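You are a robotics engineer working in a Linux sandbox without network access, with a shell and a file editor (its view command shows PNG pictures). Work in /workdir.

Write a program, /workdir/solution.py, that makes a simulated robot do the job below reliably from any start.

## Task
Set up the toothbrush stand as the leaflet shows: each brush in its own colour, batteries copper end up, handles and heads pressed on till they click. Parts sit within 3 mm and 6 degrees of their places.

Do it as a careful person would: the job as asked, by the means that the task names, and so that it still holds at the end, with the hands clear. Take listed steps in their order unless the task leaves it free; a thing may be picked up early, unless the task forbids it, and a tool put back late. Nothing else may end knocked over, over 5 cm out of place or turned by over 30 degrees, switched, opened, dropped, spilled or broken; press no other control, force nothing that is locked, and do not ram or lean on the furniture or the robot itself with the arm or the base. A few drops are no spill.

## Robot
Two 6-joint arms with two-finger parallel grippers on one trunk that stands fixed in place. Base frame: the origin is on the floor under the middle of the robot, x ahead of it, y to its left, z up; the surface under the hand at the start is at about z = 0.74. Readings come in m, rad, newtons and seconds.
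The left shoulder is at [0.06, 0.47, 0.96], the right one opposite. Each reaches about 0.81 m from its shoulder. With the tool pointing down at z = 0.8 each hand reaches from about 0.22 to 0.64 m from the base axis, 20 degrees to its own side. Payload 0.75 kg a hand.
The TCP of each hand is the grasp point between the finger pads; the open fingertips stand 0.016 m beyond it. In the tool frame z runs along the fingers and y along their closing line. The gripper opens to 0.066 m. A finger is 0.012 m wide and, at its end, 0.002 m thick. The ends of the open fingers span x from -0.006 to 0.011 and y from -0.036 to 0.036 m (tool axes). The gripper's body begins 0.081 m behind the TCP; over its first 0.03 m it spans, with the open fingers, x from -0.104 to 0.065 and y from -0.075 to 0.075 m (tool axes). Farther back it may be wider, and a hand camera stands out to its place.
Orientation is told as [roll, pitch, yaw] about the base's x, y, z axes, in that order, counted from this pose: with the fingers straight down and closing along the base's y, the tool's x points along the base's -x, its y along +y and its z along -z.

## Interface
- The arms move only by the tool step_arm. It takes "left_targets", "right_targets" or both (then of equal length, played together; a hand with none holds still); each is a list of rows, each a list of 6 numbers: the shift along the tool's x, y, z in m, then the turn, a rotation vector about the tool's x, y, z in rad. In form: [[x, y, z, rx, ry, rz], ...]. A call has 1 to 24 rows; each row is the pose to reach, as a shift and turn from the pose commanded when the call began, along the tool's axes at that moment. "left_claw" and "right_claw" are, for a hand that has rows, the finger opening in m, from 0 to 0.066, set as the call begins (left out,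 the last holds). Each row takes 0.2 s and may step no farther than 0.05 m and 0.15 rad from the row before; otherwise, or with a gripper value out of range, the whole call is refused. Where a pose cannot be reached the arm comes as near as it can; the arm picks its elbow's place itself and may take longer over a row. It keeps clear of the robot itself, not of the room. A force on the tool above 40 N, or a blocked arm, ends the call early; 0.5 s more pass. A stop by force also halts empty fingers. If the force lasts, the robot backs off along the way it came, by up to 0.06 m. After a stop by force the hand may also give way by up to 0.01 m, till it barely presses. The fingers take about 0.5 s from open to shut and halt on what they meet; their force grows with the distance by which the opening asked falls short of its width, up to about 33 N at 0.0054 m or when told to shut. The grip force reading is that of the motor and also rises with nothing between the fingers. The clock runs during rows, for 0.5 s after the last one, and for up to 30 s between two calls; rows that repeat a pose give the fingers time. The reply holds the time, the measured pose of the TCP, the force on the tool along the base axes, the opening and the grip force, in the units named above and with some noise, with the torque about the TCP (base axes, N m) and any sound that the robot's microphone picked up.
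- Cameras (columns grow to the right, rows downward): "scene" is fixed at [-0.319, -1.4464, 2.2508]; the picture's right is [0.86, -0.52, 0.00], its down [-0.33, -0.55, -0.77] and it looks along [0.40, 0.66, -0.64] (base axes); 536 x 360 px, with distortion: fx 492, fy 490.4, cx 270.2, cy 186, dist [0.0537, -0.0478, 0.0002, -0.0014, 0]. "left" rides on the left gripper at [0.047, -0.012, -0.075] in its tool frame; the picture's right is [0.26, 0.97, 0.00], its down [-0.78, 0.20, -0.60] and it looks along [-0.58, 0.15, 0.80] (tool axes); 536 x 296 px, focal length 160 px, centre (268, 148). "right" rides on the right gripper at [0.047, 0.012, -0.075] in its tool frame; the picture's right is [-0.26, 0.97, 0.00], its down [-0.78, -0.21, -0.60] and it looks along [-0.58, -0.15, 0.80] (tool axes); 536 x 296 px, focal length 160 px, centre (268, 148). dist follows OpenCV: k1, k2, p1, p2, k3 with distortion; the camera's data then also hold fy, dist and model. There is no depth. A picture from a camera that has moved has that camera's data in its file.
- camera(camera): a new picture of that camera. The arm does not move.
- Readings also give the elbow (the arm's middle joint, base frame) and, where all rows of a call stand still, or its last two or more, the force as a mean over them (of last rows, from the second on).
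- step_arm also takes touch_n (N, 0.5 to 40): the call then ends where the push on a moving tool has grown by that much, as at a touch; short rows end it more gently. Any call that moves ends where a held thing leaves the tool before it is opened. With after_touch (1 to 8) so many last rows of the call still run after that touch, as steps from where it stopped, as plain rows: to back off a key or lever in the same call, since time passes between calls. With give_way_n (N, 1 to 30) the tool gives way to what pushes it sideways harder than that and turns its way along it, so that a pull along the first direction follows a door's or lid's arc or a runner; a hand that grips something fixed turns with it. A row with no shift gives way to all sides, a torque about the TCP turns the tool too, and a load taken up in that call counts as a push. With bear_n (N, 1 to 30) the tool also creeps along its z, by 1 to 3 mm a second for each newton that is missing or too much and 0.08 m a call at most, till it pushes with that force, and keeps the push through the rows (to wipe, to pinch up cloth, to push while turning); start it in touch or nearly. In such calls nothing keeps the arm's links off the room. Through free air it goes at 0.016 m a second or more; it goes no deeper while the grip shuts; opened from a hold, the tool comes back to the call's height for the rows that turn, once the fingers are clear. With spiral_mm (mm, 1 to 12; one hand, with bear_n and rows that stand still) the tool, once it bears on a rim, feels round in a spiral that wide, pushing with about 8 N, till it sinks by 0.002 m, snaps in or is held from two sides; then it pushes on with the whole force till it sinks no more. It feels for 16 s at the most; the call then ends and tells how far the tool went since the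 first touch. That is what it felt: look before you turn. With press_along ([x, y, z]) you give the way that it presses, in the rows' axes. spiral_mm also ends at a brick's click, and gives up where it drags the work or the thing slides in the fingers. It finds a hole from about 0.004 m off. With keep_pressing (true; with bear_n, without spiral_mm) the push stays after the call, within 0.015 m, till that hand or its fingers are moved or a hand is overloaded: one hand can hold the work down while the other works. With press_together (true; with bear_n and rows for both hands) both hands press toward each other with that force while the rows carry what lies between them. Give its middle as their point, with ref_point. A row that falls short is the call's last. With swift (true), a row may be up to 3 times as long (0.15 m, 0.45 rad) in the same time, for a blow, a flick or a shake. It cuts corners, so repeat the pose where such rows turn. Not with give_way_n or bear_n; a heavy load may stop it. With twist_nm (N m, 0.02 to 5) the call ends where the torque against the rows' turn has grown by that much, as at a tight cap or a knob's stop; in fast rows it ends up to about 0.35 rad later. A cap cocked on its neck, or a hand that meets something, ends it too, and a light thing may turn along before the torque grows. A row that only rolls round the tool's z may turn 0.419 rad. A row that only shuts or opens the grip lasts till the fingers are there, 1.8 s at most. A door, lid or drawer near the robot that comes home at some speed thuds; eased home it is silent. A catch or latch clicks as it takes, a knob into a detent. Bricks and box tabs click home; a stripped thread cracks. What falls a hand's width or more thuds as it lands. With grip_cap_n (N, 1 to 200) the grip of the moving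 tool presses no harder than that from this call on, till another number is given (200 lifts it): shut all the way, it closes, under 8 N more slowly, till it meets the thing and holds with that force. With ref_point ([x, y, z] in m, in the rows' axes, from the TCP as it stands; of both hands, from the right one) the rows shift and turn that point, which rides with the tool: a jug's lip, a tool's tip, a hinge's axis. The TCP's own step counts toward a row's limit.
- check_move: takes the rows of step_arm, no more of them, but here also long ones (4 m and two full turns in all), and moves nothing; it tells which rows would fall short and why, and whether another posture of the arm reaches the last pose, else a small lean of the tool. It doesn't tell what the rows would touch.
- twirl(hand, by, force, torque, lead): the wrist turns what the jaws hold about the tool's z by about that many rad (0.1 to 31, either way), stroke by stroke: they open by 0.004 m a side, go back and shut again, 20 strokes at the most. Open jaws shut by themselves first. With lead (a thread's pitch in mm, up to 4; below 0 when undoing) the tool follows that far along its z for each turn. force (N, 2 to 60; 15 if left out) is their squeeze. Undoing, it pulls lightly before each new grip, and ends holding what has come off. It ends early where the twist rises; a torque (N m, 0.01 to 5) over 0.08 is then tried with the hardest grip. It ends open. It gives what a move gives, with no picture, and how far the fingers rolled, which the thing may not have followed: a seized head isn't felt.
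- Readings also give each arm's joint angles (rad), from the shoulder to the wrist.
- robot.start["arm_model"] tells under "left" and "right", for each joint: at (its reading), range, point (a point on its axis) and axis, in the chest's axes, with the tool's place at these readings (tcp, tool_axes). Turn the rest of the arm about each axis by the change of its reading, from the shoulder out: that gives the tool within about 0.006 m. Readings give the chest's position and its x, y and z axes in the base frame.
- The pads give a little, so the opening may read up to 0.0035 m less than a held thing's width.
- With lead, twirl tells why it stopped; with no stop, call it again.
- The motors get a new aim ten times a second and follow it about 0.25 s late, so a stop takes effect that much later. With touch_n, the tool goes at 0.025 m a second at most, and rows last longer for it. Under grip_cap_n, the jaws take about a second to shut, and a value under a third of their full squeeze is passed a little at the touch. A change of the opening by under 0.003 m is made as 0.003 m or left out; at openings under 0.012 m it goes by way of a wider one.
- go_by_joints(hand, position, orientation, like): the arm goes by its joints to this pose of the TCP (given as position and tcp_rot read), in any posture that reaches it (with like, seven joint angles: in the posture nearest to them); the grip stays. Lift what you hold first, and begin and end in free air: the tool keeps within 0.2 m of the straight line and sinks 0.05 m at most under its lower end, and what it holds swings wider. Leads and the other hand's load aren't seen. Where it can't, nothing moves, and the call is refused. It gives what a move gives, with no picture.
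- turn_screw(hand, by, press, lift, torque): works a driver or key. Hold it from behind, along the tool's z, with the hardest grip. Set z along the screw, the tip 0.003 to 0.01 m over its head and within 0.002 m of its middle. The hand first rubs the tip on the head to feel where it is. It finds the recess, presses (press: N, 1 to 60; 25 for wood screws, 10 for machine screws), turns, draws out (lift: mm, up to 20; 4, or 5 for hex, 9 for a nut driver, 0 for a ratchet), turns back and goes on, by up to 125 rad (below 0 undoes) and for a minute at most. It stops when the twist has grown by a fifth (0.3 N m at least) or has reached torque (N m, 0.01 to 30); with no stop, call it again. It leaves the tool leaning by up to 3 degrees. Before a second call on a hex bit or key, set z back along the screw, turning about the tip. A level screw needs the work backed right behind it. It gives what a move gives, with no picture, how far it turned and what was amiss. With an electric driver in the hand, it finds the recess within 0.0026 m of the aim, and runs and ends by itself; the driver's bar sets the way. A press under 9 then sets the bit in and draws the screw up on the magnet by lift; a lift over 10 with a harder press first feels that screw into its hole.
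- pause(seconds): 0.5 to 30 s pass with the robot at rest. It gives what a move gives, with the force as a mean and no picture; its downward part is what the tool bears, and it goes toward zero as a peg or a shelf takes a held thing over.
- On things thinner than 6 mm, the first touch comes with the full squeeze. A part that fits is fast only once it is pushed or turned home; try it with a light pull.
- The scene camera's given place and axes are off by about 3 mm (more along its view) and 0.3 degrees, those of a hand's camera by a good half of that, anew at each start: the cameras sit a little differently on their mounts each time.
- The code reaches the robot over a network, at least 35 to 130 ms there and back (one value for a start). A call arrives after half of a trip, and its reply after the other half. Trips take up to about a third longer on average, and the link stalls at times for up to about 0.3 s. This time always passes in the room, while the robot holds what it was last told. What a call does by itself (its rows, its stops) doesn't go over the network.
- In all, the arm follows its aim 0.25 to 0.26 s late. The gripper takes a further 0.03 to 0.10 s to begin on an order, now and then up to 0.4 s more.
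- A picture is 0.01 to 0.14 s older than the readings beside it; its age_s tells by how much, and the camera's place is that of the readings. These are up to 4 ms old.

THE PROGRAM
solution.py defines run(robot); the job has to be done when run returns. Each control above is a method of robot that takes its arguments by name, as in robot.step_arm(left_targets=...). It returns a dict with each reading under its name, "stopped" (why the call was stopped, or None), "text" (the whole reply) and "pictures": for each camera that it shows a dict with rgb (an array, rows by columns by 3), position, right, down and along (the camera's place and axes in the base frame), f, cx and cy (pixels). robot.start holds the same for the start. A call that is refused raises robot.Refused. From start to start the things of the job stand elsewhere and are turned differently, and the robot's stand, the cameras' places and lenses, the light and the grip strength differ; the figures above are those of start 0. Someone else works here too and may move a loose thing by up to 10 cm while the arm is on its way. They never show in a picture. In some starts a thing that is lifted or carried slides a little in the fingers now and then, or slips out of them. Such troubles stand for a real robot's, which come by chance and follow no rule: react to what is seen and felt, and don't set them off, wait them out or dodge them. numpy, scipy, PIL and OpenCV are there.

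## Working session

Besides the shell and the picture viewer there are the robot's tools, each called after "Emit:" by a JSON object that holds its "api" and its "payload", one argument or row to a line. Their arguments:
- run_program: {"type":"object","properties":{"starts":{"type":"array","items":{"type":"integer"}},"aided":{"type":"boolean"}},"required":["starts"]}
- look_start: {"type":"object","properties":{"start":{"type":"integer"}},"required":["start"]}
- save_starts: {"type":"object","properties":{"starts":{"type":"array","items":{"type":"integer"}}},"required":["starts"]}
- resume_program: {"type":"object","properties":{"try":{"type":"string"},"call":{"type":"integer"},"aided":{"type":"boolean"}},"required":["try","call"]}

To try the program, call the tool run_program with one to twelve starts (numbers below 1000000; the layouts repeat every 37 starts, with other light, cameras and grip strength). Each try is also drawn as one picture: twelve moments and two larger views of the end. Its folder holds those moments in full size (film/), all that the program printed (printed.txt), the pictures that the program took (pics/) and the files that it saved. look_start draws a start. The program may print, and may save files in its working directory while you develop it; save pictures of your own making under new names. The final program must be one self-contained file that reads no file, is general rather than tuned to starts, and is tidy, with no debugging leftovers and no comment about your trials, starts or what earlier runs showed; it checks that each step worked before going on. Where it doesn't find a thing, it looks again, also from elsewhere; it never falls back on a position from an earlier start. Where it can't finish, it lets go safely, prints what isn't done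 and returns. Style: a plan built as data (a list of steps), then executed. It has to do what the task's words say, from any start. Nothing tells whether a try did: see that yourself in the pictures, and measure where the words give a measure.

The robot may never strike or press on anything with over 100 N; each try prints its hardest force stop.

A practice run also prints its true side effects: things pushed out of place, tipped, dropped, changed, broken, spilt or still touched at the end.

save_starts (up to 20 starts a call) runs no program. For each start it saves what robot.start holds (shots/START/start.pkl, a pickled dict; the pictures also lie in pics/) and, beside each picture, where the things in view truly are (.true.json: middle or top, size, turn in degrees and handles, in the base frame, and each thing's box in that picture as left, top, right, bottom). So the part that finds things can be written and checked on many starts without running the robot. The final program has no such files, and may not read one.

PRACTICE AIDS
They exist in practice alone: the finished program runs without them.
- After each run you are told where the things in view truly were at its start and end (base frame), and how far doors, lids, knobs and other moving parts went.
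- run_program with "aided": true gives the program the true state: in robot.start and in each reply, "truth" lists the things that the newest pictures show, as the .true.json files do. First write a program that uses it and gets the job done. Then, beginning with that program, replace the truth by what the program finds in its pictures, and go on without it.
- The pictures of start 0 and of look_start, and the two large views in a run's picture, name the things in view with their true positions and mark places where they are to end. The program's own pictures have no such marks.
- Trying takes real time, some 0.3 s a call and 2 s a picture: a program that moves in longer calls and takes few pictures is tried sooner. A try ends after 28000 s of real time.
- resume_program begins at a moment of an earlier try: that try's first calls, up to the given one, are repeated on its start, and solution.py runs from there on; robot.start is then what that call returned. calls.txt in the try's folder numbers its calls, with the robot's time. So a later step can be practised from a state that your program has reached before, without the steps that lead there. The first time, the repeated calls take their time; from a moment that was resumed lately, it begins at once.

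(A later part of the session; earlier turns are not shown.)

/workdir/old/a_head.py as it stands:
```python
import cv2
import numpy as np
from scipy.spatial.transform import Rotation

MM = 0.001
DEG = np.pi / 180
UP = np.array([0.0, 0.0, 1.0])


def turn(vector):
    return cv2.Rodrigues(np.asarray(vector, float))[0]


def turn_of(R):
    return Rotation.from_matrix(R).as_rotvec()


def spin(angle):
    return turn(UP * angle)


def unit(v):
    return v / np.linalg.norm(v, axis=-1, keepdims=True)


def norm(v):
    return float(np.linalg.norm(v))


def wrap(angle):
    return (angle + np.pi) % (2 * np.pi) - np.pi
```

```bash
cd /workdir; ls; wc -l src/*; cat build.sh; cat src/h_job.py
```

```text
b1.py
build.sh
c1.py
c2.py
dev.py
e1.py
ed.py
h1.py
j.py
k1.py
k2.py
kin0.py
m1.py
mont.py
n.sh
old
p1.py
p2.py
pics
rp.py
rq.py
runs
s1.py
s2.py
shots
solution.py
src
start0
t1.py
t2.py
t3.py
t4.py
topview.py
tr.py
u1.py
u10.py
u11.py
u2.py
u3.py
u4.py
u5.py
u6.py
u7.py
u8.py
u9.py
up.py
v
x_run.py
   55 src/a_head.py
  114 src/b_shapes.py
   96 src/c_belief.py
  210 src/d_arm.py
  200 src/e_see.py
  144 src/f_find.py
  100 src/g_plan.py
  550 src/h_job.py
 1469 total
#!/bin/bash
# ./build.sh final | ./build.sh [RESUME] [STOP_AT] [ONLY]
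cd /workdir
if [ "$1" = final ]; then cat src/*.py | grep -v '  #D$' > solution.py; else cat src/*.py dev.py > solution.py; echo "RESUME, STOP_AT, ONLY = ${1:-None}, ${2:-None}, ${3:-None}" >> solution.py; fi
python3 -c "import ast;ast.parse(open('solution.py').read())" && wc -l solution.py


# ---------------------------------------------------------------- seating a part

# For each kind: the hand; how far its heading may veer from the part's; the height of the pads on the part
# and its width there; the liked lean; whether its front must face as the stand's does; the heights over its
# seat at which it can catch; the height at which it is let go; and the pushes that seat it.
LIGHT, CLICK = (3,), (4, 8, 12, 16, 20, 24)
HOVER = 0.03  # how high over its rim a part arrives
KINDS = {
    "timer": dict(hand="left", veer=105, grip=78, width=30, lean=20, faced=False, rims=[10], low=0, pushes=LIGHT),
    "tube": dict(hand="right", veer=0, grip=52, width=30, lean=35, faced=True, rims=[10], low=0, pushes=LIGHT),
    "beaker": dict(hand="left", veer=105, grip=70, width=56, lean=20, faced=False, rims=[10], low=0, pushes=LIGHT),
    "cup": dict(hand="left", veer=105, grip=30, width=25, lean=12, faced=False, rims=[15], low=0, pushes=LIGHT),
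    "battery": dict(hand="left", veer=105, grip=45, width=14, lean=12, faced=False, rims=[40], low=7, pushes=(1,)),
    "handle": dict(hand="right", veer=45, grip=45, width=25, lean=5, faced=True, rims=[20, 10], low=0, pushes=CLICK),
    "head": dict(hand="right", veer=0, grip=15, width=14, lean=5, faced=True, rims=[18.5], low=0, pushes=CLICK),
}


def grip_height(part, lean):
    """The more the hand leans, the lower it takes a part, so that the camera still shows its foot."""
    return min(KINDS[part.kind]["grip"] * MM, (0.047 - 0.7 * part.radius) / max(np.sin(lean), 0.1))


class Seating:
    """Brings the part in a hand into its seat, by sight and by gentle trial."""

    def __init__(self, job, arm, place, heading):
        self.job, self.arm, self.part, self.place, self.heading = job, arm, arm.held, place, heading
        self.spec, self.base = KINDS[self.part.kind], job.seat(self.part.kind, place)[1]
        self.rims = np.array(self.spec["rims"]) * MM

    def seat(self):
        return self.job.seat(self.part.kind, self.place)[0]

    def miss(self):
        return self.part.pose()[0] - self.seat()

    def tool(self, height, ahead=0.0):
        """The TCP pose that has the part upright, so high over its seat."""
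        yaw = self.job.stand.yaw()
        R = spin(yaw) @ self.part.R.T
        if not self.spec["faced"]:
            R = spin(yaw + self.heading + np.pi / 2 - bearing(R[:, 1])) @ R
        return self.seat() + UP * height + np.cross(R[:, 1], UP) * ahead - R @ self.part.p, R

    def askew(self):
        twisted = self.spec["faced"] and abs(wrap(self.part.yaw() - self.job.stand.yaw())) > 3 * DEG
        return twisted or norm(self.part.pose()[1][2, :2]) > 4 * DEG

    def hover(self):
        """Come to just over the rim, with a look at the hold and the stand on the way."""
        job, arm, rim = self.job, self.arm, self.rims[0]
        job.travel(arm, *self.tool(rim + HOVER, 0.01))
        job.check_hold(arm)
        if job.stand.shown > 30 and job.stand.match < 0.3:
            job.stand.lose()
            raise Trouble("the stand is not where it was")
        arm.move(*self.tool(rim + 0.016), 0.01)
        arm.move(*self.tool(rim + 0.008), 0.003)
        self.descend(rim + 0.004)

    def descend(self, height, aside=0, **options):
        """Centre the part, with a small offset, then lower it to a height over its seat."""
        shift, drop = aside - self.miss() * FLAT, height - self.miss()[2]
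        shifts = shift + np.outer(np.linspace(0, drop, int(abs(drop) / (1.5 * MM)) + 2), UP)
        self.arm.nudge(self.part.pose()[0], np.vstack([shifts[:1], shifts]), **options)

    def catch(self, first, aside):
        """Lower the part past its rims, from the first on. The rim on which it came to rest, if any."""
        for rim in self.rims[self.rims <= first]:
            self.descend(max(rim - 0.009, 0) if rim == self.rims[-1] else rim - 0.006, aside, force=np.zeros(3))
            NOTE("down", self.miss() * 1e3, aside * 1e3)  #D
            if self.miss()[2] > rim - 3.5 * MM:
                return rim
        return None

    def back_off(self, rim):
        """Learn the height from the touch on a rim, and lift the part off it."""
        part = self.part
        part.loosen(0.5)
        twist = part.twist() - self.base.twist()
        rise = (twist[:3] - skew(part.pose()[0]) @ twist[3:])[2:]
        self.job.belief.observe(rise, [rim - 0.5 * MM - self.miss()[2]], [1 * MM])
        self.arm.nudge(part.pose()[0], [UP * (rim + 0.004 - self.miss()[2])] * 2)

    def press(self):
        """Push the part home. True if it clicked or, having no catch, went all the way."""
        arm, low = self.arm, self.spec["low"] * MM
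        p, R = arm.pose()
        p = p + UP * (low - self.miss()[2])
        arm.move(p, R, 0.004, force=np.zeros(3))
        for push in self.spec["pushes"]:
            if "snap" not in arm.heard and not arm.reply["stopped"]:
                arm.follow(arm.line(p, R, 0.004) * 3, force=-UP * push)
                NOTE("push", push, self.miss() * 1e3, arm.reply[arm.side + "_contact_force"], arm.heard)  #D
        arm.grip(0)
        return "snap" in arm.heard if self.spec["pushes"] is CLICK else self.miss()[2] < low + 3.5 * MM

    def run(self):
        arm, rim, fresh = self.arm, None, 0
        arm.heard = ""
        for attempt in range(15):
            if rim is None or attempt - fresh == 3 or self.askew():
                self.hover()
                rim, fresh = self.rims[0], attempt
            self.job.check_hold(arm)
            if self.askew():
                continue
            NOTE("hover", self.miss() * 1e3, self.part.match)  #D
            rim = self.catch(rim, spin(2.4 * attempt)[:, 0] * 0.7 * MM * max(0, attempt - 2) ** 0.5)
            self.job.stand.loosen(0.5)
            if rim is not None:
                self.back_off(rim)
            elif self.press():
                return
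            else:
                arm.move(arm.pose()[0] + UP * (self.rims[0] + 0.008 - self.miss()[2]), step=0.005)
        raise Trouble("the %s does not go in" % self.part.name)


# ---------------------------------------------------------------- the job

# For each hand: where it looks for its parts, and where it may put one down.
SPOTS = {"left": [(0.68, 0.38), (0.55, 0.38), (0.55, 0.36), (0.56, 0.52), (0.56, 0.24), (0.38, 0.4), (0.35, 0.15)],
         "right": [(0.58, -0.28), (0.46, -0.28), (0.46, -0.26), (0.5, -0.42), (0.5, -0.14), (0.3, -0.35), (0.35, -0.1)]}
SHELVES = {"left": [(0.36, 0.3), (0.36, 0.38), (0.3, 0.3), (0.42, 0.1)],
           "right": [(0.31, -0.24), (0.31, -0.32), (0.3, -0.18), (0.44, -0.06)]}


class Job:
    def __init__(self, robot):
        self.robot, self.belief = robot, Belief()
        self.arms = {side: Arm(robot, side, self.belief) for side in ("left", "right")}
        self.stand = Body(self.belief, "stand")
        self.parts = [Body(self.belief, kind) for kind in ("beaker", "timer", "tube")]
        self.parts += [Body(self.belief, kind, colour) for kind in ("handle", "cup", "head") for colour in RINGS]
        self.parts += [Body(self.belief, "battery") for _ in RINGS]
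        self.seated, self.benches, self.bench = {}, {"left": (0.32, 0.04, 3 * DEG)}, "left"

    def known(self, *but):
        return [body for body in [self.stand] + self.parts if body.known and body not in but]

    # ---- moving and looking

    def travel(self, arm, p, R, claw=None):
        arm.follow(route(arm, p, R, self.known(arm.held)), None if arm.held else claw)

    def park(self, side):
        arm = self.arms[side]
        p = np.array([0.3, 0.45 * arm.sign, 1.0])
        if norm(arm.pose()[0] - p) > 0.06:
            self.travel(arm, p, tool_axes(0, 0), OPEN)

    def use(self, side):
        self.park("left" if side == "right" else "right")
        return self.arms[side]

    def look(self, arm, view=None, guide=None):
        """Take a picture and bring the belief up to it; things that don't fit it get no say."""
        view = view or View(arm, arm.picture())
        bodies, before = self.known(), self.belief.save()
        SNAP(self, view)  #D
        view.fit(bodies, guide=guide)
        misfits = [body for body in bodies if body.shown > 20 and body.match < (0.3 if body is arm.held else 0.42)]
        if misfits:
            self.belief.restore(before)
            view.fit(bodies, misfits, None if self.stand in misfits else guide)
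        SEEN(self, view)  #D
        return view

    def sees(self, arm, body):
        """Look whether a thing is where it is believed to be."""
        view = self.look(arm)
        NOTE("expect", body.name, body.match, view.cover(body, self.known()))  #D
        return body.match > 0.33 and view.cover(body, self.known()) > 0.2

    def face(self, arm, point, distance, veer=0.0, lean=20 * DEG):
        """Bring the camera to where it shows a point below the fingers. False if it can't get there."""
        best, points = (np.inf,), hand_points(OPEN, arm.held)
        for heading in bearing(point - arm.shoulder) + veer + np.arange(-60, 61, 15) * DEG:
            for tilt in np.arange(0, 61, 10) * DEG:
                R = tool_axes(heading, tilt)
                p = point - R @ np.array([0.032 - 0.2 * distance, 0, distance])
                cost = (wrap(heading - bearing(point - arm.shoulder) - veer) / 0.4) ** 2 + ((tilt - lean) / 0.3) ** 2
                if cost < best[0]:
                    cost += awkwardness(arm, p, R, points, self.known(arm.held))
                    best = min(best, (cost, p, R), key=lambda choice: choice[0])
        if best[0] < np.inf:
            self.travel(arm, *best[1:], OPEN)
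        return best[0] < np.inf

    # ---- finding things

    def sight_stand(self, arm):
        """Find the stand in a new picture, wherever in it it is."""
        view, stand = View(arm, arm.picture()), self.stand
        score, p, R = search_stand(view)
        NOTE("stand score", round(score, 2))  #D
        if score < 0.3:
            return False
        fresh = not stand.known
        if fresh:
            stand.put(p, R, spread([60, 60, 0.1], [0.05, 0.05, 20]))
        self.look(arm, view, stand_guide(view, stand, p, R))
        if stand.match > 0.55:
            slab = cv2.erode((view.paint(self.known())[1] == 0).astype("u1"), np.ones((7, 7)))
            pixels = view.picture["rgb"][slab > 0]
            pixels = pixels[(pixels.max(1) < 245) & (pixels.max(1) > 50)]
            if len(pixels) > 300:
                arm.gain = pixels.mean() / pixels.mean(0)
        elif fresh:
            stand.lose()
        return stand.match > 0.55

    def find_stand(self, arm):
        spots = [self.stand.p] * 2 * bool(self.stand.p.any())
        spots += [np.array([x, y, TABLE]) for x in (0.54, 0.36) for y in (0, 0.15, -0.15)]
        for k, spot in enumerate(spots):
            if self.face(arm, spot, 0.27, arm.sign * (30 - 30 * (k % 2)) * DEG, 15 * DEG) and self.sight_stand(arm):
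                return
        raise Trouble("the stand is not to be seen")

    def calibrate(self, side):
        """Look at the stand from several sides, which shows how the arm and its camera are off."""
        arm = self.use(side)
        self.find_stand(arm)
        for distance, veer, lean in (0.2, -10, 25), (0.15, 45, 35), (0.14, 10, 45):
            if self.face(arm, self.stand.p + UP * SLAB, distance, arm.sign * veer * DEG, lean * DEG):
                self.sight_stand(arm)

    def survey(self, side):
        """Look over one side of the table till all parts for that hand are found."""
        arm, views = self.use(side), []
        parts = [part for part in self.parts if KINDS[part.kind]["hand"] == side]
        for k, spot in enumerate(SPOTS[side]):
            if self.face(arm, np.array([*spot, TABLE + 0.03]), 0.22, arm.sign * 15 * DEG * (-1) ** k, 25 * DEG):
                views.append(self.look(arm))
            if len(views) < 2:
                continue
            for part in parts:
                if not part.known or (part.shown > 20 and part.match < 0.45):
                    score, foot, _ = search_part(views, part, self.known(part))
                    NOTE("found", part.name, round(score, 2), foot, part.known)  #D
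                    if score > 0.38:
                        part.put(foot, np.eye(3), spread([5, 5, 0.3], [0.2, 0.2, 0.1]))
                        part.sunk = 14 * MM if part.kind in ("battery", "tube") else -1
            self.look(arm, views[-1])
            if len(views) > 2 and all(part.known for part in parts):
                return
        raise Trouble("not to be seen: " + ", ".join(part.name for part in parts if not part.known))

    def read_rows(self):
        """The parts on a board face the same way as its rows; the stand must keep clear of its near corner."""
        rows = [np.array([part.p for part in self.parts if part.kind == kind]) for kind in ("handle", "head")]
        along = np.linalg.svd(np.vstack([row - row.mean(0) for row in rows]))[2][0]
        for part in self.parts:
            if KINDS[part.kind]["faced"]:
                part.R = spin(bearing(along * np.sign(along[1])) - np.pi / 2)
        x, y, _ = rows[1][rows[1][:, 1].argmax()] + np.array([-48, 34, 0]) * MM
        self.benches["right"] = (0.32, max(y + 0.16 - 0.4 * (x - 0.32), -0.02), 20 * DEG)

    def locate(self, arm, part):
        """Look for a lost part, first where it was and then round about."""
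        views, hint = [], part.p * FLAT + UP * (TABLE + 0.02)
        offsets = [(0, 0), (0, 0), (-0.1, 0), (0, 0.14), (0, -0.14), (0.1, 0)]
        for k, offset in enumerate(offsets):
            if self.face(arm, hint + [*offset, 0], 0.2, 35 * DEG * (-1) ** k, 15 * DEG):
                views.append(self.look(arm))
            if len(views) > 1:
                score, foot, axis = search_part(views, part, self.known())
                NOTE("located", part.name, round(score, 2), foot, search_part(views, part, self.known(), True))  #D
                if score > 0.45:
                    part.put(foot, spin(part.yaw()), spread([5, 5, 4], [0.2, 0.2, 0.1]))
                    self.look(arm, views[-1])
                    return
        raise Trouble("the %s is not to be seen" % part.name)

    # ---- moving the stand

    def astray(self, p, yaw):
        """How far a pose of the stand is from its bench."""
        *place, wanted = self.benches[self.bench]
        return np.hypot(norm(p[:2] - place), 0.12 * (yaw - wanted))

    def drag(self, side):
        """Slide the stand, ring by ring, to where that hand reaches all of it."""
        stand, self.bench, (*place, yaw) = self.stand, side, self.benches[side]
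        for count in range(9):
            NOTE("drag left", (place - stand.p[:2]) * 1e3, (yaw - stand.yaw()) / DEG)  #D
            if self.astray(stand.p, stand.yaw()) < 0.014 + 0.004 * abs(count - 2):
                return
            strokes = []
            for at in RINGS.values():
                ring = np.array([*at, 31]) * MM
                start, end = stand.p + stand.R @ ring, np.array([*place, TABLE]) + spin(yaw) @ ring
                end = start + (end - start) * min(1, 0.14 / norm(end - start))
                after = slid(stand.p, stand.yaw(), ring, end)
                strokes.append((self.astray(*after) + 0.1 * abs(after[1] - yaw), ring, end, after[1]))
            if not any(self.stroke(*stroke[1:]) for stroke in sorted(strokes, key=lambda stroke: stroke[0])):
                raise Trouble("no hand can take the stand")
        raise Trouble("the stand does not come to its place")

    def stroke(self, ring, end, yaw):
        """Take the stand by a ring and bring that to a point. False if no hand can."""
        stand, best = self.stand, (np.inf,)
        others = [body for body in self.known(stand)
                  if not (body.parent and body.height <= 0.05 and norm((body.p - ring) * FLAT) < 9 * MM)]
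        ends = (stand.p + stand.R @ ring, hand_points(0.046), others), (end - [0.012, 0, 0.012], PALM, [])
        for arm in self.arms.values():
            for lean in np.array([5, 15, 25, 35, 45, 58]) * DEG:
                for heading in np.arange(-90, 91, 15) * DEG:
                    cost = ((lean - 0.15) / 0.5) ** 2 + (arm.pose()[0][1] * arm.sign > 0.3)
                    for point, points, bodies in ends:
                        cost += awkwardness(arm, *holding(point, heading, lean), points, bodies) if cost < best[0] else 0
                    best = min(best, (cost, arm, heading, lean), key=lambda choice: choice[0])
        if best[0] > 8:
            return False
        _, arm, heading, lean = best
        NOTE("stroke", best[0], arm.side, ring * 1e3, heading / DEG, lean / DEG, "expect", yaw / DEG)  #D
        self.use(arm.side)
        self.approach(arm, stand, lambda: holding(stand.p + stand.R @ ring, heading, lean), 0.046, 0.04, 2 * MM)
        arm.grip(0, grip_cap_n=200)
        p, R = holding(end, heading, lean)
        if arm.gap > 0.02:
            arm.move(p, R, 0.008, force=unit((p - arm.pose()[0]) * FLAT) * 4)
        NOTE("dragged", arm.gap, (arm.pose()[0] - p) * 1e3)  #D
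        arm.grip(0.046)
        p, R = arm.pose()
        foot = (p + R @ PAD - spin(yaw) @ ring) * FLAT + UP * TABLE
        stand.put(foot, spin(yaw), spread([5, 5, 0.1], [0.05, 0.05, 15]), pivot=p)
        arm.move(p + UP * 0.08)
        if not self.sight_stand(arm):
            self.find_stand(arm)
        return True

    # ---- taking and placing

    def approach(self, arm, body, grasp, opening, height, within=1.2 * MM):
        """Come down on a grasp from above and centre on it."""
        p, R = grasp()
        self.travel(arm, p + UP * height, R, opening)
        body.loosen(1)
        if not self.sees(arm, body):
            body.lose()
            raise Trouble("the %s is not where it was" % body.name)
        p, R = grasp()
        if norm((arm.pose()[0] - p) * FLAT) > 2.5 * MM:
            arm.move(p + UP * height * 0.9, R)
        arm.move(p + UP * 2 * MM, R, 0.012)
        for _ in range(3):
            self.look(arm)
            p, R = grasp()
            miss = arm.pose()[0] - p
            NOTE("approach miss", miss @ R * 1e3)  #D
            if abs(miss @ R[:, 1]) < within and norm(miss) < 2 * within:
                break
            arm.nudge(p, [-miss] * 2)

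    def seat(self, kind, place):
        """Where a part's foot belongs, and what it goes into or onto."""
        if kind in REAR_RINGS or kind == "cup":
            at = RINGS[place] if kind == "cup" else REAR_RINGS[kind]
            return self.stand.p + self.stand.R @ (np.array([*at, 0]) * MM + UP * SLAB), self.stand
        below, height = {"battery": ("cup", 3), "handle": ("cup", 33), "head": ("handle", 85.5)}[kind]
        base = self.seated[below, place]
        p, R = base.pose()
        return p + R[:, 2] * height * MM, base

    def choose_grip(self, arm, part, place):
        """The hand's headings for taking and for placing, and its lean."""
        spec, (seat, base) = KINDS[part.kind], self.seat(part.kind, place)
        points = hand_points(spec["width"] * MM + 0.016)
        seat, yaw = seat + UP * spec["rims"][0] * MM, self.stand.yaw()
        stops = ((part.p, part.yaw()), (seat - UP * 8 * MM, yaw), (seat + UP * HOVER, yaw))
        headings = np.arange(-spec["veer"], spec["veer"] + 1, 15) * DEG
        others, best = self.known(part, base, self.stand), (np.inf,)
        for lean in np.arange(0, 61, 5) * DEG:
            cost, grip = ((lean / DEG - spec["lean"]) / 12) ** 2, UP * grip_height(part, lean)
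            if cost < best[0]:
                here, low, high = (np.array([awkwardness(arm, *holding(foot + grip, yaw + heading, lean), points, others)
                                             for heading in headings]) for foot, yaw in stops)
                there = np.maximum(low, high)
                i, j = [np.argmin(here + there)] * 2 if spec["faced"] else (here.argmin(), there.argmin())
                best = min(best, (cost + here[i] + there[j], headings[i], headings[j], lean))
        if best[0] == np.inf:
            raise Trouble("the %s hand can't bring the %s to its place" % (arm.side, part.name))
        NOTE("grip", part.name, np.r_[best[0], np.array(best[1:]) / DEG])  #D
        return best[1:]

    def take(self, arm, part, heading, lean):
        grip, heading = grip_height(part, lean), heading + part.yaw()
        self.approach(arm, part, lambda: holding(part.p + UP * grip, heading, lean),
                      KINDS[part.kind]["width"] * MM + 0.02, part.height - grip + 0.028)
        self.lift(arm, part, part.p + UP * grip)

    def lift(self, arm, part, point):
        """Shut the fingers on a point of the part's axis and raise it a little."""
        arm.grip(0, grip_cap_n=25 if part.kind in REAR_RINGS else 200)
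        NOTE("gap", arm.gap, arm.reply[arm.side + "_grasp_force"])  #D
        if abs(arm.gap - KINDS[part.kind]["width"] * MM) > 0.008:
            part.lose()
            raise Trouble("the fingers missed the %s" % part.name)
        (p, R), axis = arm.pose(), part.R[:, 2]
        axes = turn(np.cross(axis, unit(axis - R[:, 1] * (axis @ R[:, 1])))) @ part.R
        part.put(part.p - R[:, 1] * ((point - p) @ R[:, 1]), axes, spread([1, 0.2, 1], [0.4, 2, 0.4]), arm, PAD)
        arm.held = part
        arm.imprint, part.sunk = Imprint(self.look(arm), part), -1
        arm.move(p + UP * 0.028, step=0.01)
        part.loosen(0.7)
        arm.imprint = Imprint(self.check_hold(arm), part)

    def check_hold(self, arm):
        """Measure how the part sits in the fingers now."""
        view, part = View(arm, arm.picture()), arm.held
        arm.imprint.follow(view, part)
        self.look(arm, view)
        if part.kind in ("handle", "head"):
            self.read_front(view, part)
        NOTE("held", part.p * 1e3, np.arctan2(-part.R[0, 2], -part.R[2, 2]) / DEG, part.match)  #D
        return view

    def read_front(self, view, part):
        """Bring the belief up to the way that a part faces in a view."""
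        score, angle = search_front(view, part)
        NOTE("front", part.name, score, angle / DEG)  #D
        if score > 0.38:
            part.R = part.R @ spin(angle - np.clip(angle, -1.5 * DEG, 1.5 * DEG))

    def release(self, arm, foot, sigma, parent=None):
        """Let go of a part that stands upright, and lift the fingers off it or, at a stretch, draw them back."""
        part, arm.held = arm.held, None
        arm.grip(arm.gap + 0.016)
        part.put(foot, spin(part.yaw()), sigma, parent)
        p, R = arm.pose()
        above = p * FLAT + UP * (foot[2] + part.height + 0.03)
        if norm(above - 0.2 * R[:, 2] - arm.shoulder) > 0.575:
            above = p + UP * 0.012 - np.cross(R[:, 1], UP) * 0.04
        arm.move(above, step=0.012)

    def set_down(self, arm):
        """Stand the held part on a free spot of the table."""
        part, best = arm.held, (np.inf,)
        points, others = hand_points(arm.gap + 0.016, part), self.known(part)
        for spot in SHELVES[arm.side]:
            for yaw in np.arange(-180, 180, 15) * DEG:
                R = spin(yaw) @ part.R.T
                p = np.array([*spot, TABLE]) - R @ part.p
                cost = awkwardness(arm, p, R, points, others) + KINDS[part.kind]["faced"] * yaw ** 2
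                best = min(best, (cost, np.array([*spot, TABLE]), yaw), key=lambda choice: choice[0])
        if best[0] == np.inf:
            raise Trouble("there is no room to put the %s down" % part.name)
        _, foot, yaw = best

        def tool(height):
            R = spin(yaw) @ part.R.T
            return foot + UP * height - R @ part.p, R

        self.travel(arm, *tool(0.04))
        self.check_hold(arm)
        arm.move(*tool(0.012), 0.01)
        arm.move(*tool(-0.002), 0.003, force=-UP * 2)
        self.release(arm, part.pose()[0] * FLAT + UP * TABLE, spread([2, 2, 0.3], [0.2, 0.2, 2]))

    def fit(self, kind, place):
        """Take a part, seat it, and see that it is there."""
        arm = self.use(KINDS[kind]["hand"])
        part = min((part for part in self.parts if part.kind == kind and part.colour in (None, place)
                    and part.parent is None), key=lambda part: (part.known, part.p[1]))
        if not part.known:
            self.locate(arm, part)
        taking, placing, lean = self.choose_grip(arm, part, place)
        self.take(arm, part, taking, lean)
        Seating(self, arm, place, placing).run()
        part.sunk = -1 if KINDS[kind]["pushes"] is CLICK else (KINDS[kind]["rims"][0] + 3) * MM
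        self.release(arm, self.seat(kind, place)[0], spread([0.7, 0.7, 1], [0.5, 0.5, 2]), self.stand)
        if KINDS[kind]["pushes"] is not CLICK:
            self.inspect(arm, part)
        self.seated[kind, place] = part
        NOTE("placed", part.name, part.p * 1e3, part.match)  #D

    def inspect(self, arm, part):
        """See that a part stands in its seat, if need be from elsewhere, and that the tube stands square."""
        top = part.pose()[0] + UP * part.height
        if not (self.sees(arm, part) or self.face(arm, top, 0.08, 0, 45 * DEG) and self.sees(arm, part)):
            part.lose()
            raise Trouble("the %s is not in its place" % part.name)
        if part.kind == "tube" and self.face(arm, top, 0.05, 0, 10 * DEG):
            self.read_front(self.look(arm), part)
            if abs(wrap(part.yaw() - self.stand.yaw())) > 3 * DEG:
                part.put(*part.pose(), spread(1, 0.5))
                raise Trouble("the tube stands askew")

    # ---- after a trouble

    def free_hands(self):
        """Put down what a hand holds, and raise the open fingers clear of things."""
        for arm in self.arms.values():
            if arm.held:
                self.set_down(arm)
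            p = arm.pose()[0]
            if p[2] < TABLE + 0.13:
                arm.grip(max(arm.gap + 0.012, 0.035))
                arm.move(p * FLAT + UP * (TABLE + 0.13))

    def let_go(self):
        """Leave the table with empty hands."""
        for step in self.free_hands, lambda: self.park("right"), lambda: self.park("left"):
            try:
                step()
            except (Trouble, self.robot.Refused) as trouble:
                print("Trouble in letting go -", trouble)

    def recover(self):
        self.free_hands()
        if not self.stand.known:
            self.find_stand(self.use(self.bench))
        if self.seated and self.astray(self.stand.p, self.stand.yaw()) > 0.045:
            self.drag(self.bench)


PLAN = ([("calibrate", "left"), ("calibrate", "right"), ("survey", "right"), ("read_rows",), ("survey", "left"),
         ("drag", "left")]
        + [("fit", kind, None) for kind in ("beaker", "timer", "tube")]
        + [("fit", kind, colour) for kind in ("cup", "battery") for colour in reversed(RINGS)]
        + [("drag", "right")]
        + [("fit", kind, colour) for kind in ("handle", "head") for colour in RINGS]
        + [("park", "right"), ("park", "left")])
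TRIES = 4


def run(robot):
    job = Job(robot)
    job = RESUMED or job  #D
    for k, (name, *details) in enumerate(PLAN):
        CHECKPOINT(job, name, *details)  #D
        for attempt in range(TRIES):
            try:
                if attempt:
                    job.recover()
                getattr(job, name)(*details)
                break
            except (Trouble, robot.Refused) as trouble:
                NOTE("TROUBLE", trouble)  #D
                print("Trouble in", name, *details, "-", trouble)
        else:
            print("Not done:", "; ".join(" ".join(filter(None, step)) for step in PLAN[k:]))
            job.let_go()
            return
```

```bash
cd /workdir; cat src/a_head.py src/b_shapes.py src/c_belief.py src/d_arm.py
```

```text
import cv2
import numpy as np
from scipy.spatial.transform import Rotation
from scipy.stats import rankdata

MM = 0.001
DEG = np.pi / 180
UP = np.array([0.0, 0.0, 1.0])
FLAT = np.array([1.0, 1.0, 0.0])
PAD = np.array([4, 0, 6]) * MM  # the middle of the pads' ends, in tool axes


class Trouble(Exception):
    """A step did not work."""


def turn(vector):
    return cv2.Rodrigues(np.asarray(vector, float))[0]


def turn_of(R):
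    return Rotation.from_matrix(R).as_rotvec()


def spin(angle):
    return turn(UP * angle)


def unit(v):
    return v / (np.linalg.norm(v, axis=-1, keepdims=True) + 1e-12)


def norm(v):
    return float(np.linalg.norm(v))


def wrap(angle):
    return (angle + np.pi) % (2 * np.pi) - np.pi


def ramp(x, width):
    return np.clip(x / width * 0.5 + 0.5, 0, 1)


def bearing(v):
    return float(np.arctan2(v[1], v[0]))


def skew(v):
    return np.array([[0, -v[2], v[1]], [v[2], 0, -v[0]], [-v[1], v[0], 0]])


def spread(shift, angle):
    """Six standard deviations from shifts in mm and turns in degrees."""
    return np.r_[np.broadcast_to(shift, 3) * MM, np.broadcast_to(angle, 3) * DEG]


# ---------------------------------------------------------------- shapes (given in mm)

class Lathe:
    """A turned piece of one colour: radius against height."""

    def __init__(self, colour, profile, at=(0, 0, 0)):
        self.colour, self.profile, self.at = colour, np.array(profile) * MM, np.array(at) * MM
        a = np.linspace(0, 2 * np.pi, 24, endpoint=False)
        rings = [self.at + np.c_[r * np.cos(a), r * np.sin(a), z + 0 * a] for r, z in self.profile]
        self.hulls = np.array([np.vstack(pair) for pair in zip(rings, rings[1:])])
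        self.middle = self.hulls.mean((0, 1))

    def radius(self, z):
        return np.interp(z, self.profile[:, 1], self.profile[:, 0])

    def outline(self, eye, step):
        """Points of the outline as seen from `eye`, and their outward normals."""
        eye = eye - self.at
        far, toward = np.hypot(*eye[:2]), bearing(eye)
        P = np.vstack([[0, self.profile[0, 1]], self.profile, [0, self.profile[-1, 1]]])
        runs = np.diff(P, axis=0)
        faces = unit(np.c_[runs[:, 1], -runs[:, 0]])
        rows = []
        for start, run, n in zip(P, runs, faces):
            cosine = (start[0] + n[1] / n[0] * (start[1] - eye[2])) / far if n[0] > 1e-3 else 1
            if abs(cosine) < 1:
                k = max(1, round(norm(run) / step))
                along = start + np.outer((np.arange(k) + 0.5) / k, run)
                for a in toward + np.arccos(cosine), toward - np.arccos(cosine):
                    rows.append(np.c_[along, np.tile([*n, a], (k, 1))])
        for (r, z), m, n in zip(P[1:], faces, faces[1:]):
            if m[0] * n[1] > m[1] * n[0]:
                a = np.linspace(0, 2 * np.pi, max(8, int(2 * np.pi * r / step)), endpoint=False)
                sight = np.c_[far * np.cos(a - toward) - r, eye[2] - z + 0 * a]
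                normal = unit(np.outer(abs(sight @ n), m) + np.outer(abs(sight @ m), n))
                rows.append(np.c_[r + 0 * a, z + 0 * a, normal, a][(sight @ m) * (sight @ n) < 0])
        r, z, nr, nz, a = np.vstack(rows).T
        return np.c_[r * np.cos(a), r * np.sin(a), z] + self.at, np.c_[nr * np.cos(a), nr * np.sin(a), nz]


class Block:
    """A convex stack of rectangles of one colour: half depth, half width and height of each."""

    def __init__(self, colour, levels, at=(0, 0, 0)):
        self.colour, self.at = colour, np.array(at) * MM
        corners = [(i * x, j * y, z) for x, y, z in levels for i in (1, -1) for j in (1, -1)]
        self.hulls = np.array([corners]) * MM + self.at
        self.middle = self.hulls.mean((0, 1))

    def radius(self, z):
        return 0 * z + 0.8 * self.hulls[..., 1].max()

    def outline(self, eye, step):
        corners = self.hulls[0]
        rays, ahead = corners - eye, unit(self.middle - eye)
        across = unit(np.cross(ahead, [0.3, 0.5, 0.8]))
        flat = np.c_[rays @ across, rays @ np.cross(ahead, across)] / (rays @ ahead)[:, None]
        order = cv2.convexHull((flat * 1e3).astype("f4"), returnPoints=False)[:, 0]
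        points, normals = [], []
        for i, j in zip(order, np.roll(order, 1)):
            k = max(1, int(norm(corners[i] - corners[j]) / step))
            n = unit(np.cross(rays[i], rays[j]))
            points.append(corners[i] + np.outer((np.arange(k) + 0.5) / k, corners[j] - corners[i]))
            normals.append(np.tile(-np.sign(n @ ahead) * n, (k, 1)))
        return np.vstack(points), np.vstack(normals)


# ---------------------------------------------------------------- the kit

TABLE, TRAY, SLAB = 0.74, 8 * MM, 16 * MM
RINGS = {"blue": (-38, 97.5), "pink": (-38, 32.5), "green": (-38, -32.5), "yellow": (-38, -97.5)}
REAR_RINGS = {"timer": (32, 90), "tube": (32, 5), "beaker": (30, -88)}
SIZES = {"timer": (85, 15), "tube": (125, 14), "beaker": (81, 28), "cup": (43, 12.5), "battery": (50, 7),
         "handle": (104, 12.5), "head": (75, 7)}  # height and radius


def pieces_of(kind, colour):
    """What a thing looks like. Its origin is under its middle and its front faces -x.

    Plain pieces only hide what is behind them.
    """
    return {
        "stand": [Block("grey", [(68, 135, 5), (68, 135, 13.5), (65.5, 132.5, 16)])]
        + [Lathe(c, [(15.8, 16), (15.8, 31)], (*at, 0)) for c, at in RINGS.items()],
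        "timer": [Lathe("purple", [(15, 0), (15, 12.5)]), Lathe("plain", [(13.5, 12.5), (13.5, 72)]),
                  Lathe("purple", [(15, 72), (15, 85)])],
        "tube": [Lathe("teal", [(12.4, 0), (13.4, 1.5), (13.9, 40), (14, 50.7)]), Lathe("white", [(13.9, 50.7), (14, 52.5)]),
                 Lathe("plain", [(14.2, 52.5), (14.6, 75)]), Block("teal", [(1.5, 20.5, 119), (1, 20.5, 125)])],
        "beaker": [Lathe("orange", [(24, 0), (28.1, 81)])],
        "cup": [Lathe(colour, [(12, 0), (12.4, 33), (9.8, 33), (9.8, 43)])],
        "battery": [Lathe("black", [(7, 0), (7, 33.8)]), Lathe("copper", [(7, 33.8), (7, 49)])],
        "handle": [Lathe(colour, [(12.2, 0), (12.3, 54), (11.5, 72), (9.1, 85.5)])],
        "head": [Lathe(colour, [(6.8, 0), (6.9, 16), (6, 26), (4.1, 36), (3.1, 46), (3.2, 55)]),
                 Block(colour, [(2.2, 5.1, 56), (2.2, 5.1, 75)]),
                 Block("plain", [(4.5, 4.6, 56.5), (4.5, 4.6, 73)], (-6.8, 0, 0))],
    }[kind]


def front_of(kind):
    """What tells which way a part faces: points, their normals if it is round there, and the patterns that they show."""
    if kind == "head":  # the ends of the tufts, the middle rows tinted
        y, z = np.mgrid[-3.5:3.6:0.5, 57.6:73.6:0.48].reshape(2, -1)
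        off = np.hypot((y + 1.5) % 3 - 1.5, (z - 56.85) % 2.9 - 1.45)
        pale = ramp(1.25 - off, 0.25) * np.where(abs(z - 65.55) < 2.9, 0.45, 1)
        return np.c_[0 * y - 11.3, y, z] * MM, None, {"pale": pale, "edge": ramp(off - 0.9, 0.5)}
    if kind == "handle":  # the button
        y, z = np.mgrid[-8:8.1:0.8, 39:55:1.1].reshape(2, -1)
        normals = np.c_[-np.cos(y / 12.8), np.sin(y / 12.8), 0 * y]
        pale = ramp(1 - np.hypot(y / 4.8, (z - 46.3) / 5.2), 0.1)
        return (normals * 12.8 + np.outer(z, UP)) * MM, normals, {"pale": pale}
    x, y = np.mgrid[-6:6.1:0.5, -19:19.1:2].reshape(2, -1)  # the tube's crimp
    return np.c_[x, y, 0 * x + 122.5] * MM, None, {"teal": ramp(2 - abs(x), 0.5)}


# ---------------------------------------------------------------- what is known, and how well

class Belief:
    """One Kalman filter over the arms' errors, the cameras' mounts and the poses of all things."""

    def __init__(self):
        self.members, self.cov = [], np.zeros((0, 0))

    def add(self, member, sigma):
        member.slots = slice(len(self.cov), len(self.cov) + len(sigma))
        self.members.append(member)
        self.cov = np.pad(self.cov, (0, len(sigma)))
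        self.cov[member.slots, member.slots] = np.diag(np.square(sigma))

    def shift(self, step):
        for member in self.members:
            member.shift(step[member.slots])

    def observe(self, H, miss, sigma):
        gain = self.cov @ H.T @ np.linalg.inv(H @ self.cov @ H.T + np.diag(np.square(sigma)))
        self.shift(gain @ miss)
        self.cov = self.cov - gain @ H @ self.cov

    def save(self):
        return self.cov.copy(), [member.state() for member in self.members]

    def restore(self, saved):
        self.cov = saved[0].copy()
        for member, state in zip(self.members, saved[1]):
            member.__dict__.update(state)


class Body:
    """A rigid thing whose pose is kept relative to its parent: a hand, the stand or the room."""

    def __init__(self, belief, kind, colour=None):
        self.belief, self.kind, self.colour = belief, kind, colour
        self.name = "%s %s" % (colour, kind) if colour else kind
        self.pieces = pieces_of(kind, colour) if kind != "camera" else []
        self.parent, self.p, self.R, self.known = None, np.zeros(3), np.eye(3), False
        self.match, self.shown, self.sunk = 0.0, 0, -1.0  # how well and how much it showed; its hidden depth
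        self.height, self.radius = np.array(SIZES.get(kind, (0, 0))) * MM
        belief.add(self, spread(1, 1))

    def pose(self):
        if self.parent is None:
            return self.p, self.R
        p, R = self.parent.pose()
        return p + R @ self.p, R @ self.R

    def yaw(self):
        return bearing(self.pose()[1][:, 0])

    def twist(self):
        """How the filter's numbers move this body, as a twist about the room's origin."""
        if self.parent is None:
            J, R = np.zeros((6, len(self.belief.cov))), np.eye(3)
        else:
            J, R = self.parent.twist(), self.parent.pose()[1]
        J[:, self.slots] = np.block([[R, skew(self.pose()[0]) @ R], [0 * R, R]])
        return J

    def shift(self, step):
        self.p, self.R = self.p + step[:3], turn(step[3:]) @ self.R

    def state(self):
        return {key: getattr(self, key) for key in ("parent", "p", "R", "known")}

    def put(self, p, R, sigma, parent=None, pivot=None):
        """Start afresh from a pose in the room."""
        origin, axes = (np.zeros(3), np.eye(3)) if parent is None else parent.pose()
        self.parent, self.p, self.R, self.known = parent, (p - origin) @ axes, axes.T @ R, True
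        self.belief.cov[self.slots] = self.belief.cov[:, self.slots] = 0
        self.blur(sigma, pivot)

    def lose(self):
        """It is not where it was; that place is kept as a hint."""
        (self.p, self.R), self.parent, self.known, self.sunk = self.pose(), None, False, -1.0

    def blur(self, sigma, pivot=None):
        """It may have moved by about `sigma`, turning about `pivot` (in its parent's frame)."""
        T = np.eye(6)
        if pivot is not None:
            T[:3, 3:] = skew(pivot - self.p)
        self.belief.cov[self.slots, self.slots] += T @ np.diag(np.square(sigma) + 1e-10) @ T.T

    def loosen(self, amount):
        """It may have been nudged: in the fingers, in its socket or on the table."""
        if self.parent is None:
            self.blur(amount * spread([1, 1, 0], [0, 0, 0.5]))
        elif isinstance(self.parent, Body):
            self.blur(amount * spread(0.3, 0.3))
        else:
            self.blur(amount * spread([0.4, 0.1, 0.4], [0.6, 1.5, 0.5]), PAD)


# ---------------------------------------------------------------- arms

DOWN = np.diag([-1.0, 1.0, -1.0])
JOINTS = [0, 1, 3, 4, 5, 6]
FINE = [1, 3, 4, 5]  # of these, the ones for small corrections
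SAG = np.array([0, -12.5, 2, 0, -13, 0]) * 1e-3  # middle of each joint's dead band
PLAY = np.array([3.2, 19.5, 7.5, 3.0, 3.0, 3.0]) * 1e-3  # its half width
STICK = np.array([0.7, 1.5, 1.8, 2.5, 2.5, 2.5]) * 1e-3  # scatter of where a joint comes to rest
STIFFNESS = np.array([180, 180, 180, 45, 45, 35.0])
DRIFT = np.array([4, 4, 4, 5, 5, 5]) * 1e-3  # the share of the joints' errors that changes with posture
OPEN = 0.066


def tool_axes(heading, lean):
    """Fingers pointing down, then leant forward by `lean` toward `heading`."""
    return spin(heading) @ turn([0, -lean, 0]) @ DOWN


def camera_axes(picture):
    return Rotation.from_matrix(np.array([picture[k] for k in ("right", "down", "along")]).T).as_matrix()


class Arm:
    """One arm. It moves in true coordinates and makes up for its joints' errors and friction."""

    def __init__(self, robot, side, belief):
        self.robot, self.side, self.belief = robot, side, belief
        self.sign = 1 if side == "left" else -1
        model = robot.start["arm_model"][side]
        chest = np.array(robot.start["chest position"])
        self.zero = np.array(model["at"])[JOINTS]
        self.limits = np.array(model["range"])[JOINTS]
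        self.points = np.array(model["point"])[JOINTS] + chest
        self.axes = unit(np.array(model["axis"])[JOINTS])
        self.tcp = np.array(model["tcp"]) + chest
        self.tool = Rotation.from_matrix(np.array(model["tool_axes"]).T).as_matrix()
        self.shoulder = self.points[1]
        self.errors = np.zeros(12)  # lasting joint offsets, then those that drift
        belief.add(self, np.r_[[0.04] * 6, DRIFT])
        self.read(robot.start)
        self.command, self.seen_at = self.q.copy(), self.q.copy()
        self.friction = np.c_[SAG, PLAY]
        self.friction_cov = np.array([np.diag([0.01 ** 2, (0.2 * d) ** 2]) for d in PLAY])
        picture, (p, R) = robot.start["pictures"][side], self.pose()
        self.mount_axes, self.mount_places = R.T @ camera_axes(picture), []
        self.camera = Body(belief, "camera")
        self.camera.put(np.array(picture["position"]), camera_axes(picture), spread(1.7, 0.2), self)
        self.gain, self.held, self.imprint, self.heard = np.ones(3), None, None, ""

    def forward(self, q):
        R, t, axes, points = np.eye(3), np.zeros(3), np.empty((6, 3)), np.empty((6, 3))
        for j, angle in enumerate(q - self.zero):
            axes[j], points[j] = R @ self.axes[j], R @ self.points[j] + t
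            R = R @ turn(self.axes[j] * angle)
            t = points[j] - R @ self.points[j]
        p = R @ self.tcp + t
        return p, R @ self.tool, np.vstack([np.cross(axes, p - points).T, axes.T])

    def true(self, q):
        return self.forward(q + self.errors[:6] + self.errors[6:])

    def pose(self):
        return self.true(self.q)[:2]

    def twist(self):
        p, _, J = self.true(self.q)
        J[:3] += skew(p) @ J[3:]
        full = np.zeros((6, len(self.belief.cov)))
        full[:, self.slots] = np.hstack([J, J])
        return full

    def shift(self, step):
        self.errors = self.errors + step

    def state(self):
        return {"errors": self.errors}

    def drift(self):
        """Forget the part of the errors that belongs to the posture last seen from."""
        keep = 0.97 * np.exp(-norm(self.q - self.seen_at) / 1.5)
        slots, cov = np.arange(self.slots.start + 6, self.slots.stop), self.belief.cov
        cov[slots] *= keep
        cov[:, slots] *= keep
        cov[slots, slots] += (1 - keep ** 2) * DRIFT ** 2
        self.errors, self.seen_at = self.errors * np.repeat([1, keep], 6), self.q

    def joints_for(self, p, R, near=None):
        """Joint readings that put the TCP at a pose (elbow up, wrist bent down), or None."""
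        q = near
        if q is None:
            toward = bearing(p - 0.2 * R[:, 2] - self.shoulder)
            q = np.array([toward, 0.5, 1.5, 0, 1.2, wrap(toward - bearing(R[:, 1]) + np.pi / 2)])
        for _ in range(25):
            p1, R1, J = self.true(q)
            miss = np.r_[p - p1, 0.3 * cv2.Rodrigues(R @ R1.T)[0].ravel()]
            if norm(miss) < 3e-5:
                return q
            J[3:] *= 0.3
            step = np.linalg.solve(J.T @ J + 1e-5 * np.eye(6), J.T @ miss)
            q = np.clip(q + step / max(1, norm(step) / 0.5), *self.limits.T)
        return None

    def locate(self, q, p, R, trust):
        """Refine rounded joint readings with the tool pose that the robot derives from them."""
        p1, R1, J = self.forward(q)
        weight = np.array([5, 5, 5, 1.5, 1.5, 1.5])
        miss, J = np.r_[p - p1, turn_of(R @ R1.T)] * weight, J * weight[:, None]
        self.q = q + np.linalg.solve(J.T @ J + trust * np.eye(6), J.T @ miss)

    def read(self, reply):
        self.reply, self.gap = reply, reply[self.side + "_finger_gap"]
        R = Rotation.from_euler("xyz", reply[self.side + "_tcp_rot"]).as_matrix() @ DOWN
        self.locate(np.array(reply[self.side + "_joint angles"])[JOINTS], reply[self.side + "_position"], R, 0.3)

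    def picture(self):
        picture = self.robot.camera(camera=self.side)["pictures"][self.side]
        R = camera_axes(picture) @ self.mount_axes.T
        self.mount_places.append((picture["position"] - self.forward(self.q)[0]) @ R)
        self.locate(self.q, picture["position"] - R @ np.mean(self.mount_places[:40], 0), R, 0.02)
        self.drift()
        return picture

    def send(self, commands, claw=None, **options):
        """Play joint commands as rows of step_arm."""
        path, poses = [self.command], [self.forward(self.command)]
        for q in commands:
            (p0, R0, _), (p1, R1, _) = poses[-1], self.forward(q)
            n = int(max(norm(p1 - p0) / 0.042, norm(turn_of(R1 @ R0.T)) / 0.13)) + 1
            path += list(np.linspace(path[-1], q, n + 1)[1:])
            poses += [self.forward(q) for q in path[-n:]]
        if claw is not None:
            options[self.side + "_claw"] = float(np.clip(claw, 0, OPEN))
        for i in range(1, len(path), 24):
            p0, R0, _ = poses[i - 1]
            rows = [np.r_[(p - p0) @ R0, turn_of(R0.T @ R)].tolist() for p, R, _ in poses[i:i + 24]]
            self.read(self.robot.step_arm(**{self.side + "_targets": rows}, **options))
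            self.command = path[i:i + 24][-1]
            self.heard += str(self.reply.get("heard", ""))
            if self.reply["stopped"]:
                self.command = self.q + self.friction[:, 0]
                self.friction_cov[:, 0, 0] += self.friction[:, 1] ** 2
                break
        if self.held and self.gap < 0.005:
            part, self.held = self.held, None
            part.lose()
            raise Trouble("the %s slipped from the fingers" % part.name)

    def follow(self, path, claw=None, force=None, **options):
        """Lead the joints along a path, each command ahead by the joint's dead band.

        With `force` (one for each pose, or one for all) the commands also lie so far beyond
        the path that the tool pushes with that force.
        """
        middle, play = self.friction.T
        side = np.clip((self.command - self.q - middle) / play, -1, 1) * np.any(path != self.q, axis=0)
        start, last, commands = self.q, self.q, []
        for q in path:
            side = np.clip(side + (q - last) / 4e-4, -1, 1)
            commands.append(q + middle + play * side)
            last = q
        if force is not None:
            forces = np.broadcast_to(force, (len(path), 3))
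            commands = [c + self.bend(q, f) for c, q, f in zip(commands, path, forces)]
        self.send(commands + commands[-1:], claw, **options)
        if force is None and not self.reply["stopped"]:
            self.learn_friction(side, norm(last - start))

    def bend(self, q, force):
        """How far the joints give under a force along the line through the tool or what it holds."""
        p, R, J = self.true(q)
        lever = R @ self.held.p if self.held else np.zeros(3)
        return J.T @ np.r_[force, np.cross(lever, force)] / STIFFNESS

    def learn_friction(self, side, travel):
        for j in np.flatnonzero(np.abs(side) == 1):
            cov, h = self.friction_cov[j], np.array([1, side[j]])
            cov[0, 0] += 0.1 * STICK[j] ** 2 + (0.01 * travel) ** 2
            gain = cov @ h / (h @ cov @ h + STICK[j] ** 2)
            self.friction[j] += gain * (self.command[j] - self.q[j] - h @ self.friction[j])
            cov -= np.outer(gain, h @ cov)
        self.friction[:, 1] = np.clip(self.friction[:, 1], 0.3 * PLAY, 2 * PLAY)

    def line(self, p, R, step=0.02, start=None):
        """The joint path along a straight line."""
        q = self.q if start is None else start
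        p0, R0, _ = self.true(q)
        w = turn_of(R @ R0.T)
        n, path = int(max(norm(p - p0) / step, norm(w) / (5 * step))) + 1, []
        for t in np.arange(1, n + 1) / n:
            q = self.joints_for(p0 + t * (p - p0), turn(t * w) @ R0, q)
            if q is None:
                raise Trouble("a pose is out of the %s arm's reach" % self.side)
            path.append(q)
        return path

    def move(self, p, R=None, step=0.02, **options):
        self.follow(self.line(p, self.pose()[1] if R is None else R, step), **options)

    def nudge(self, point, shifts, **options):
        """Shift a point that rides with the tool by a few millimetres. The base and the elbow stay stuck."""
        p, _, J = self.true(self.q)
        rates = np.vstack([J[:3] + skew(p - point) @ J[3:], J[5]])[:, FINE]
        path = np.tile(self.q, (len(shifts), 1))
        path[:, FINE] += np.linalg.solve(rates, np.pad(shifts, ((0, 0), (0, 1))).T).T
        self.follow(path, **options)

    def grip(self, opening, **options):
        self.send([self.q + self.friction[:, 0]] * 4, opening, **options)
```

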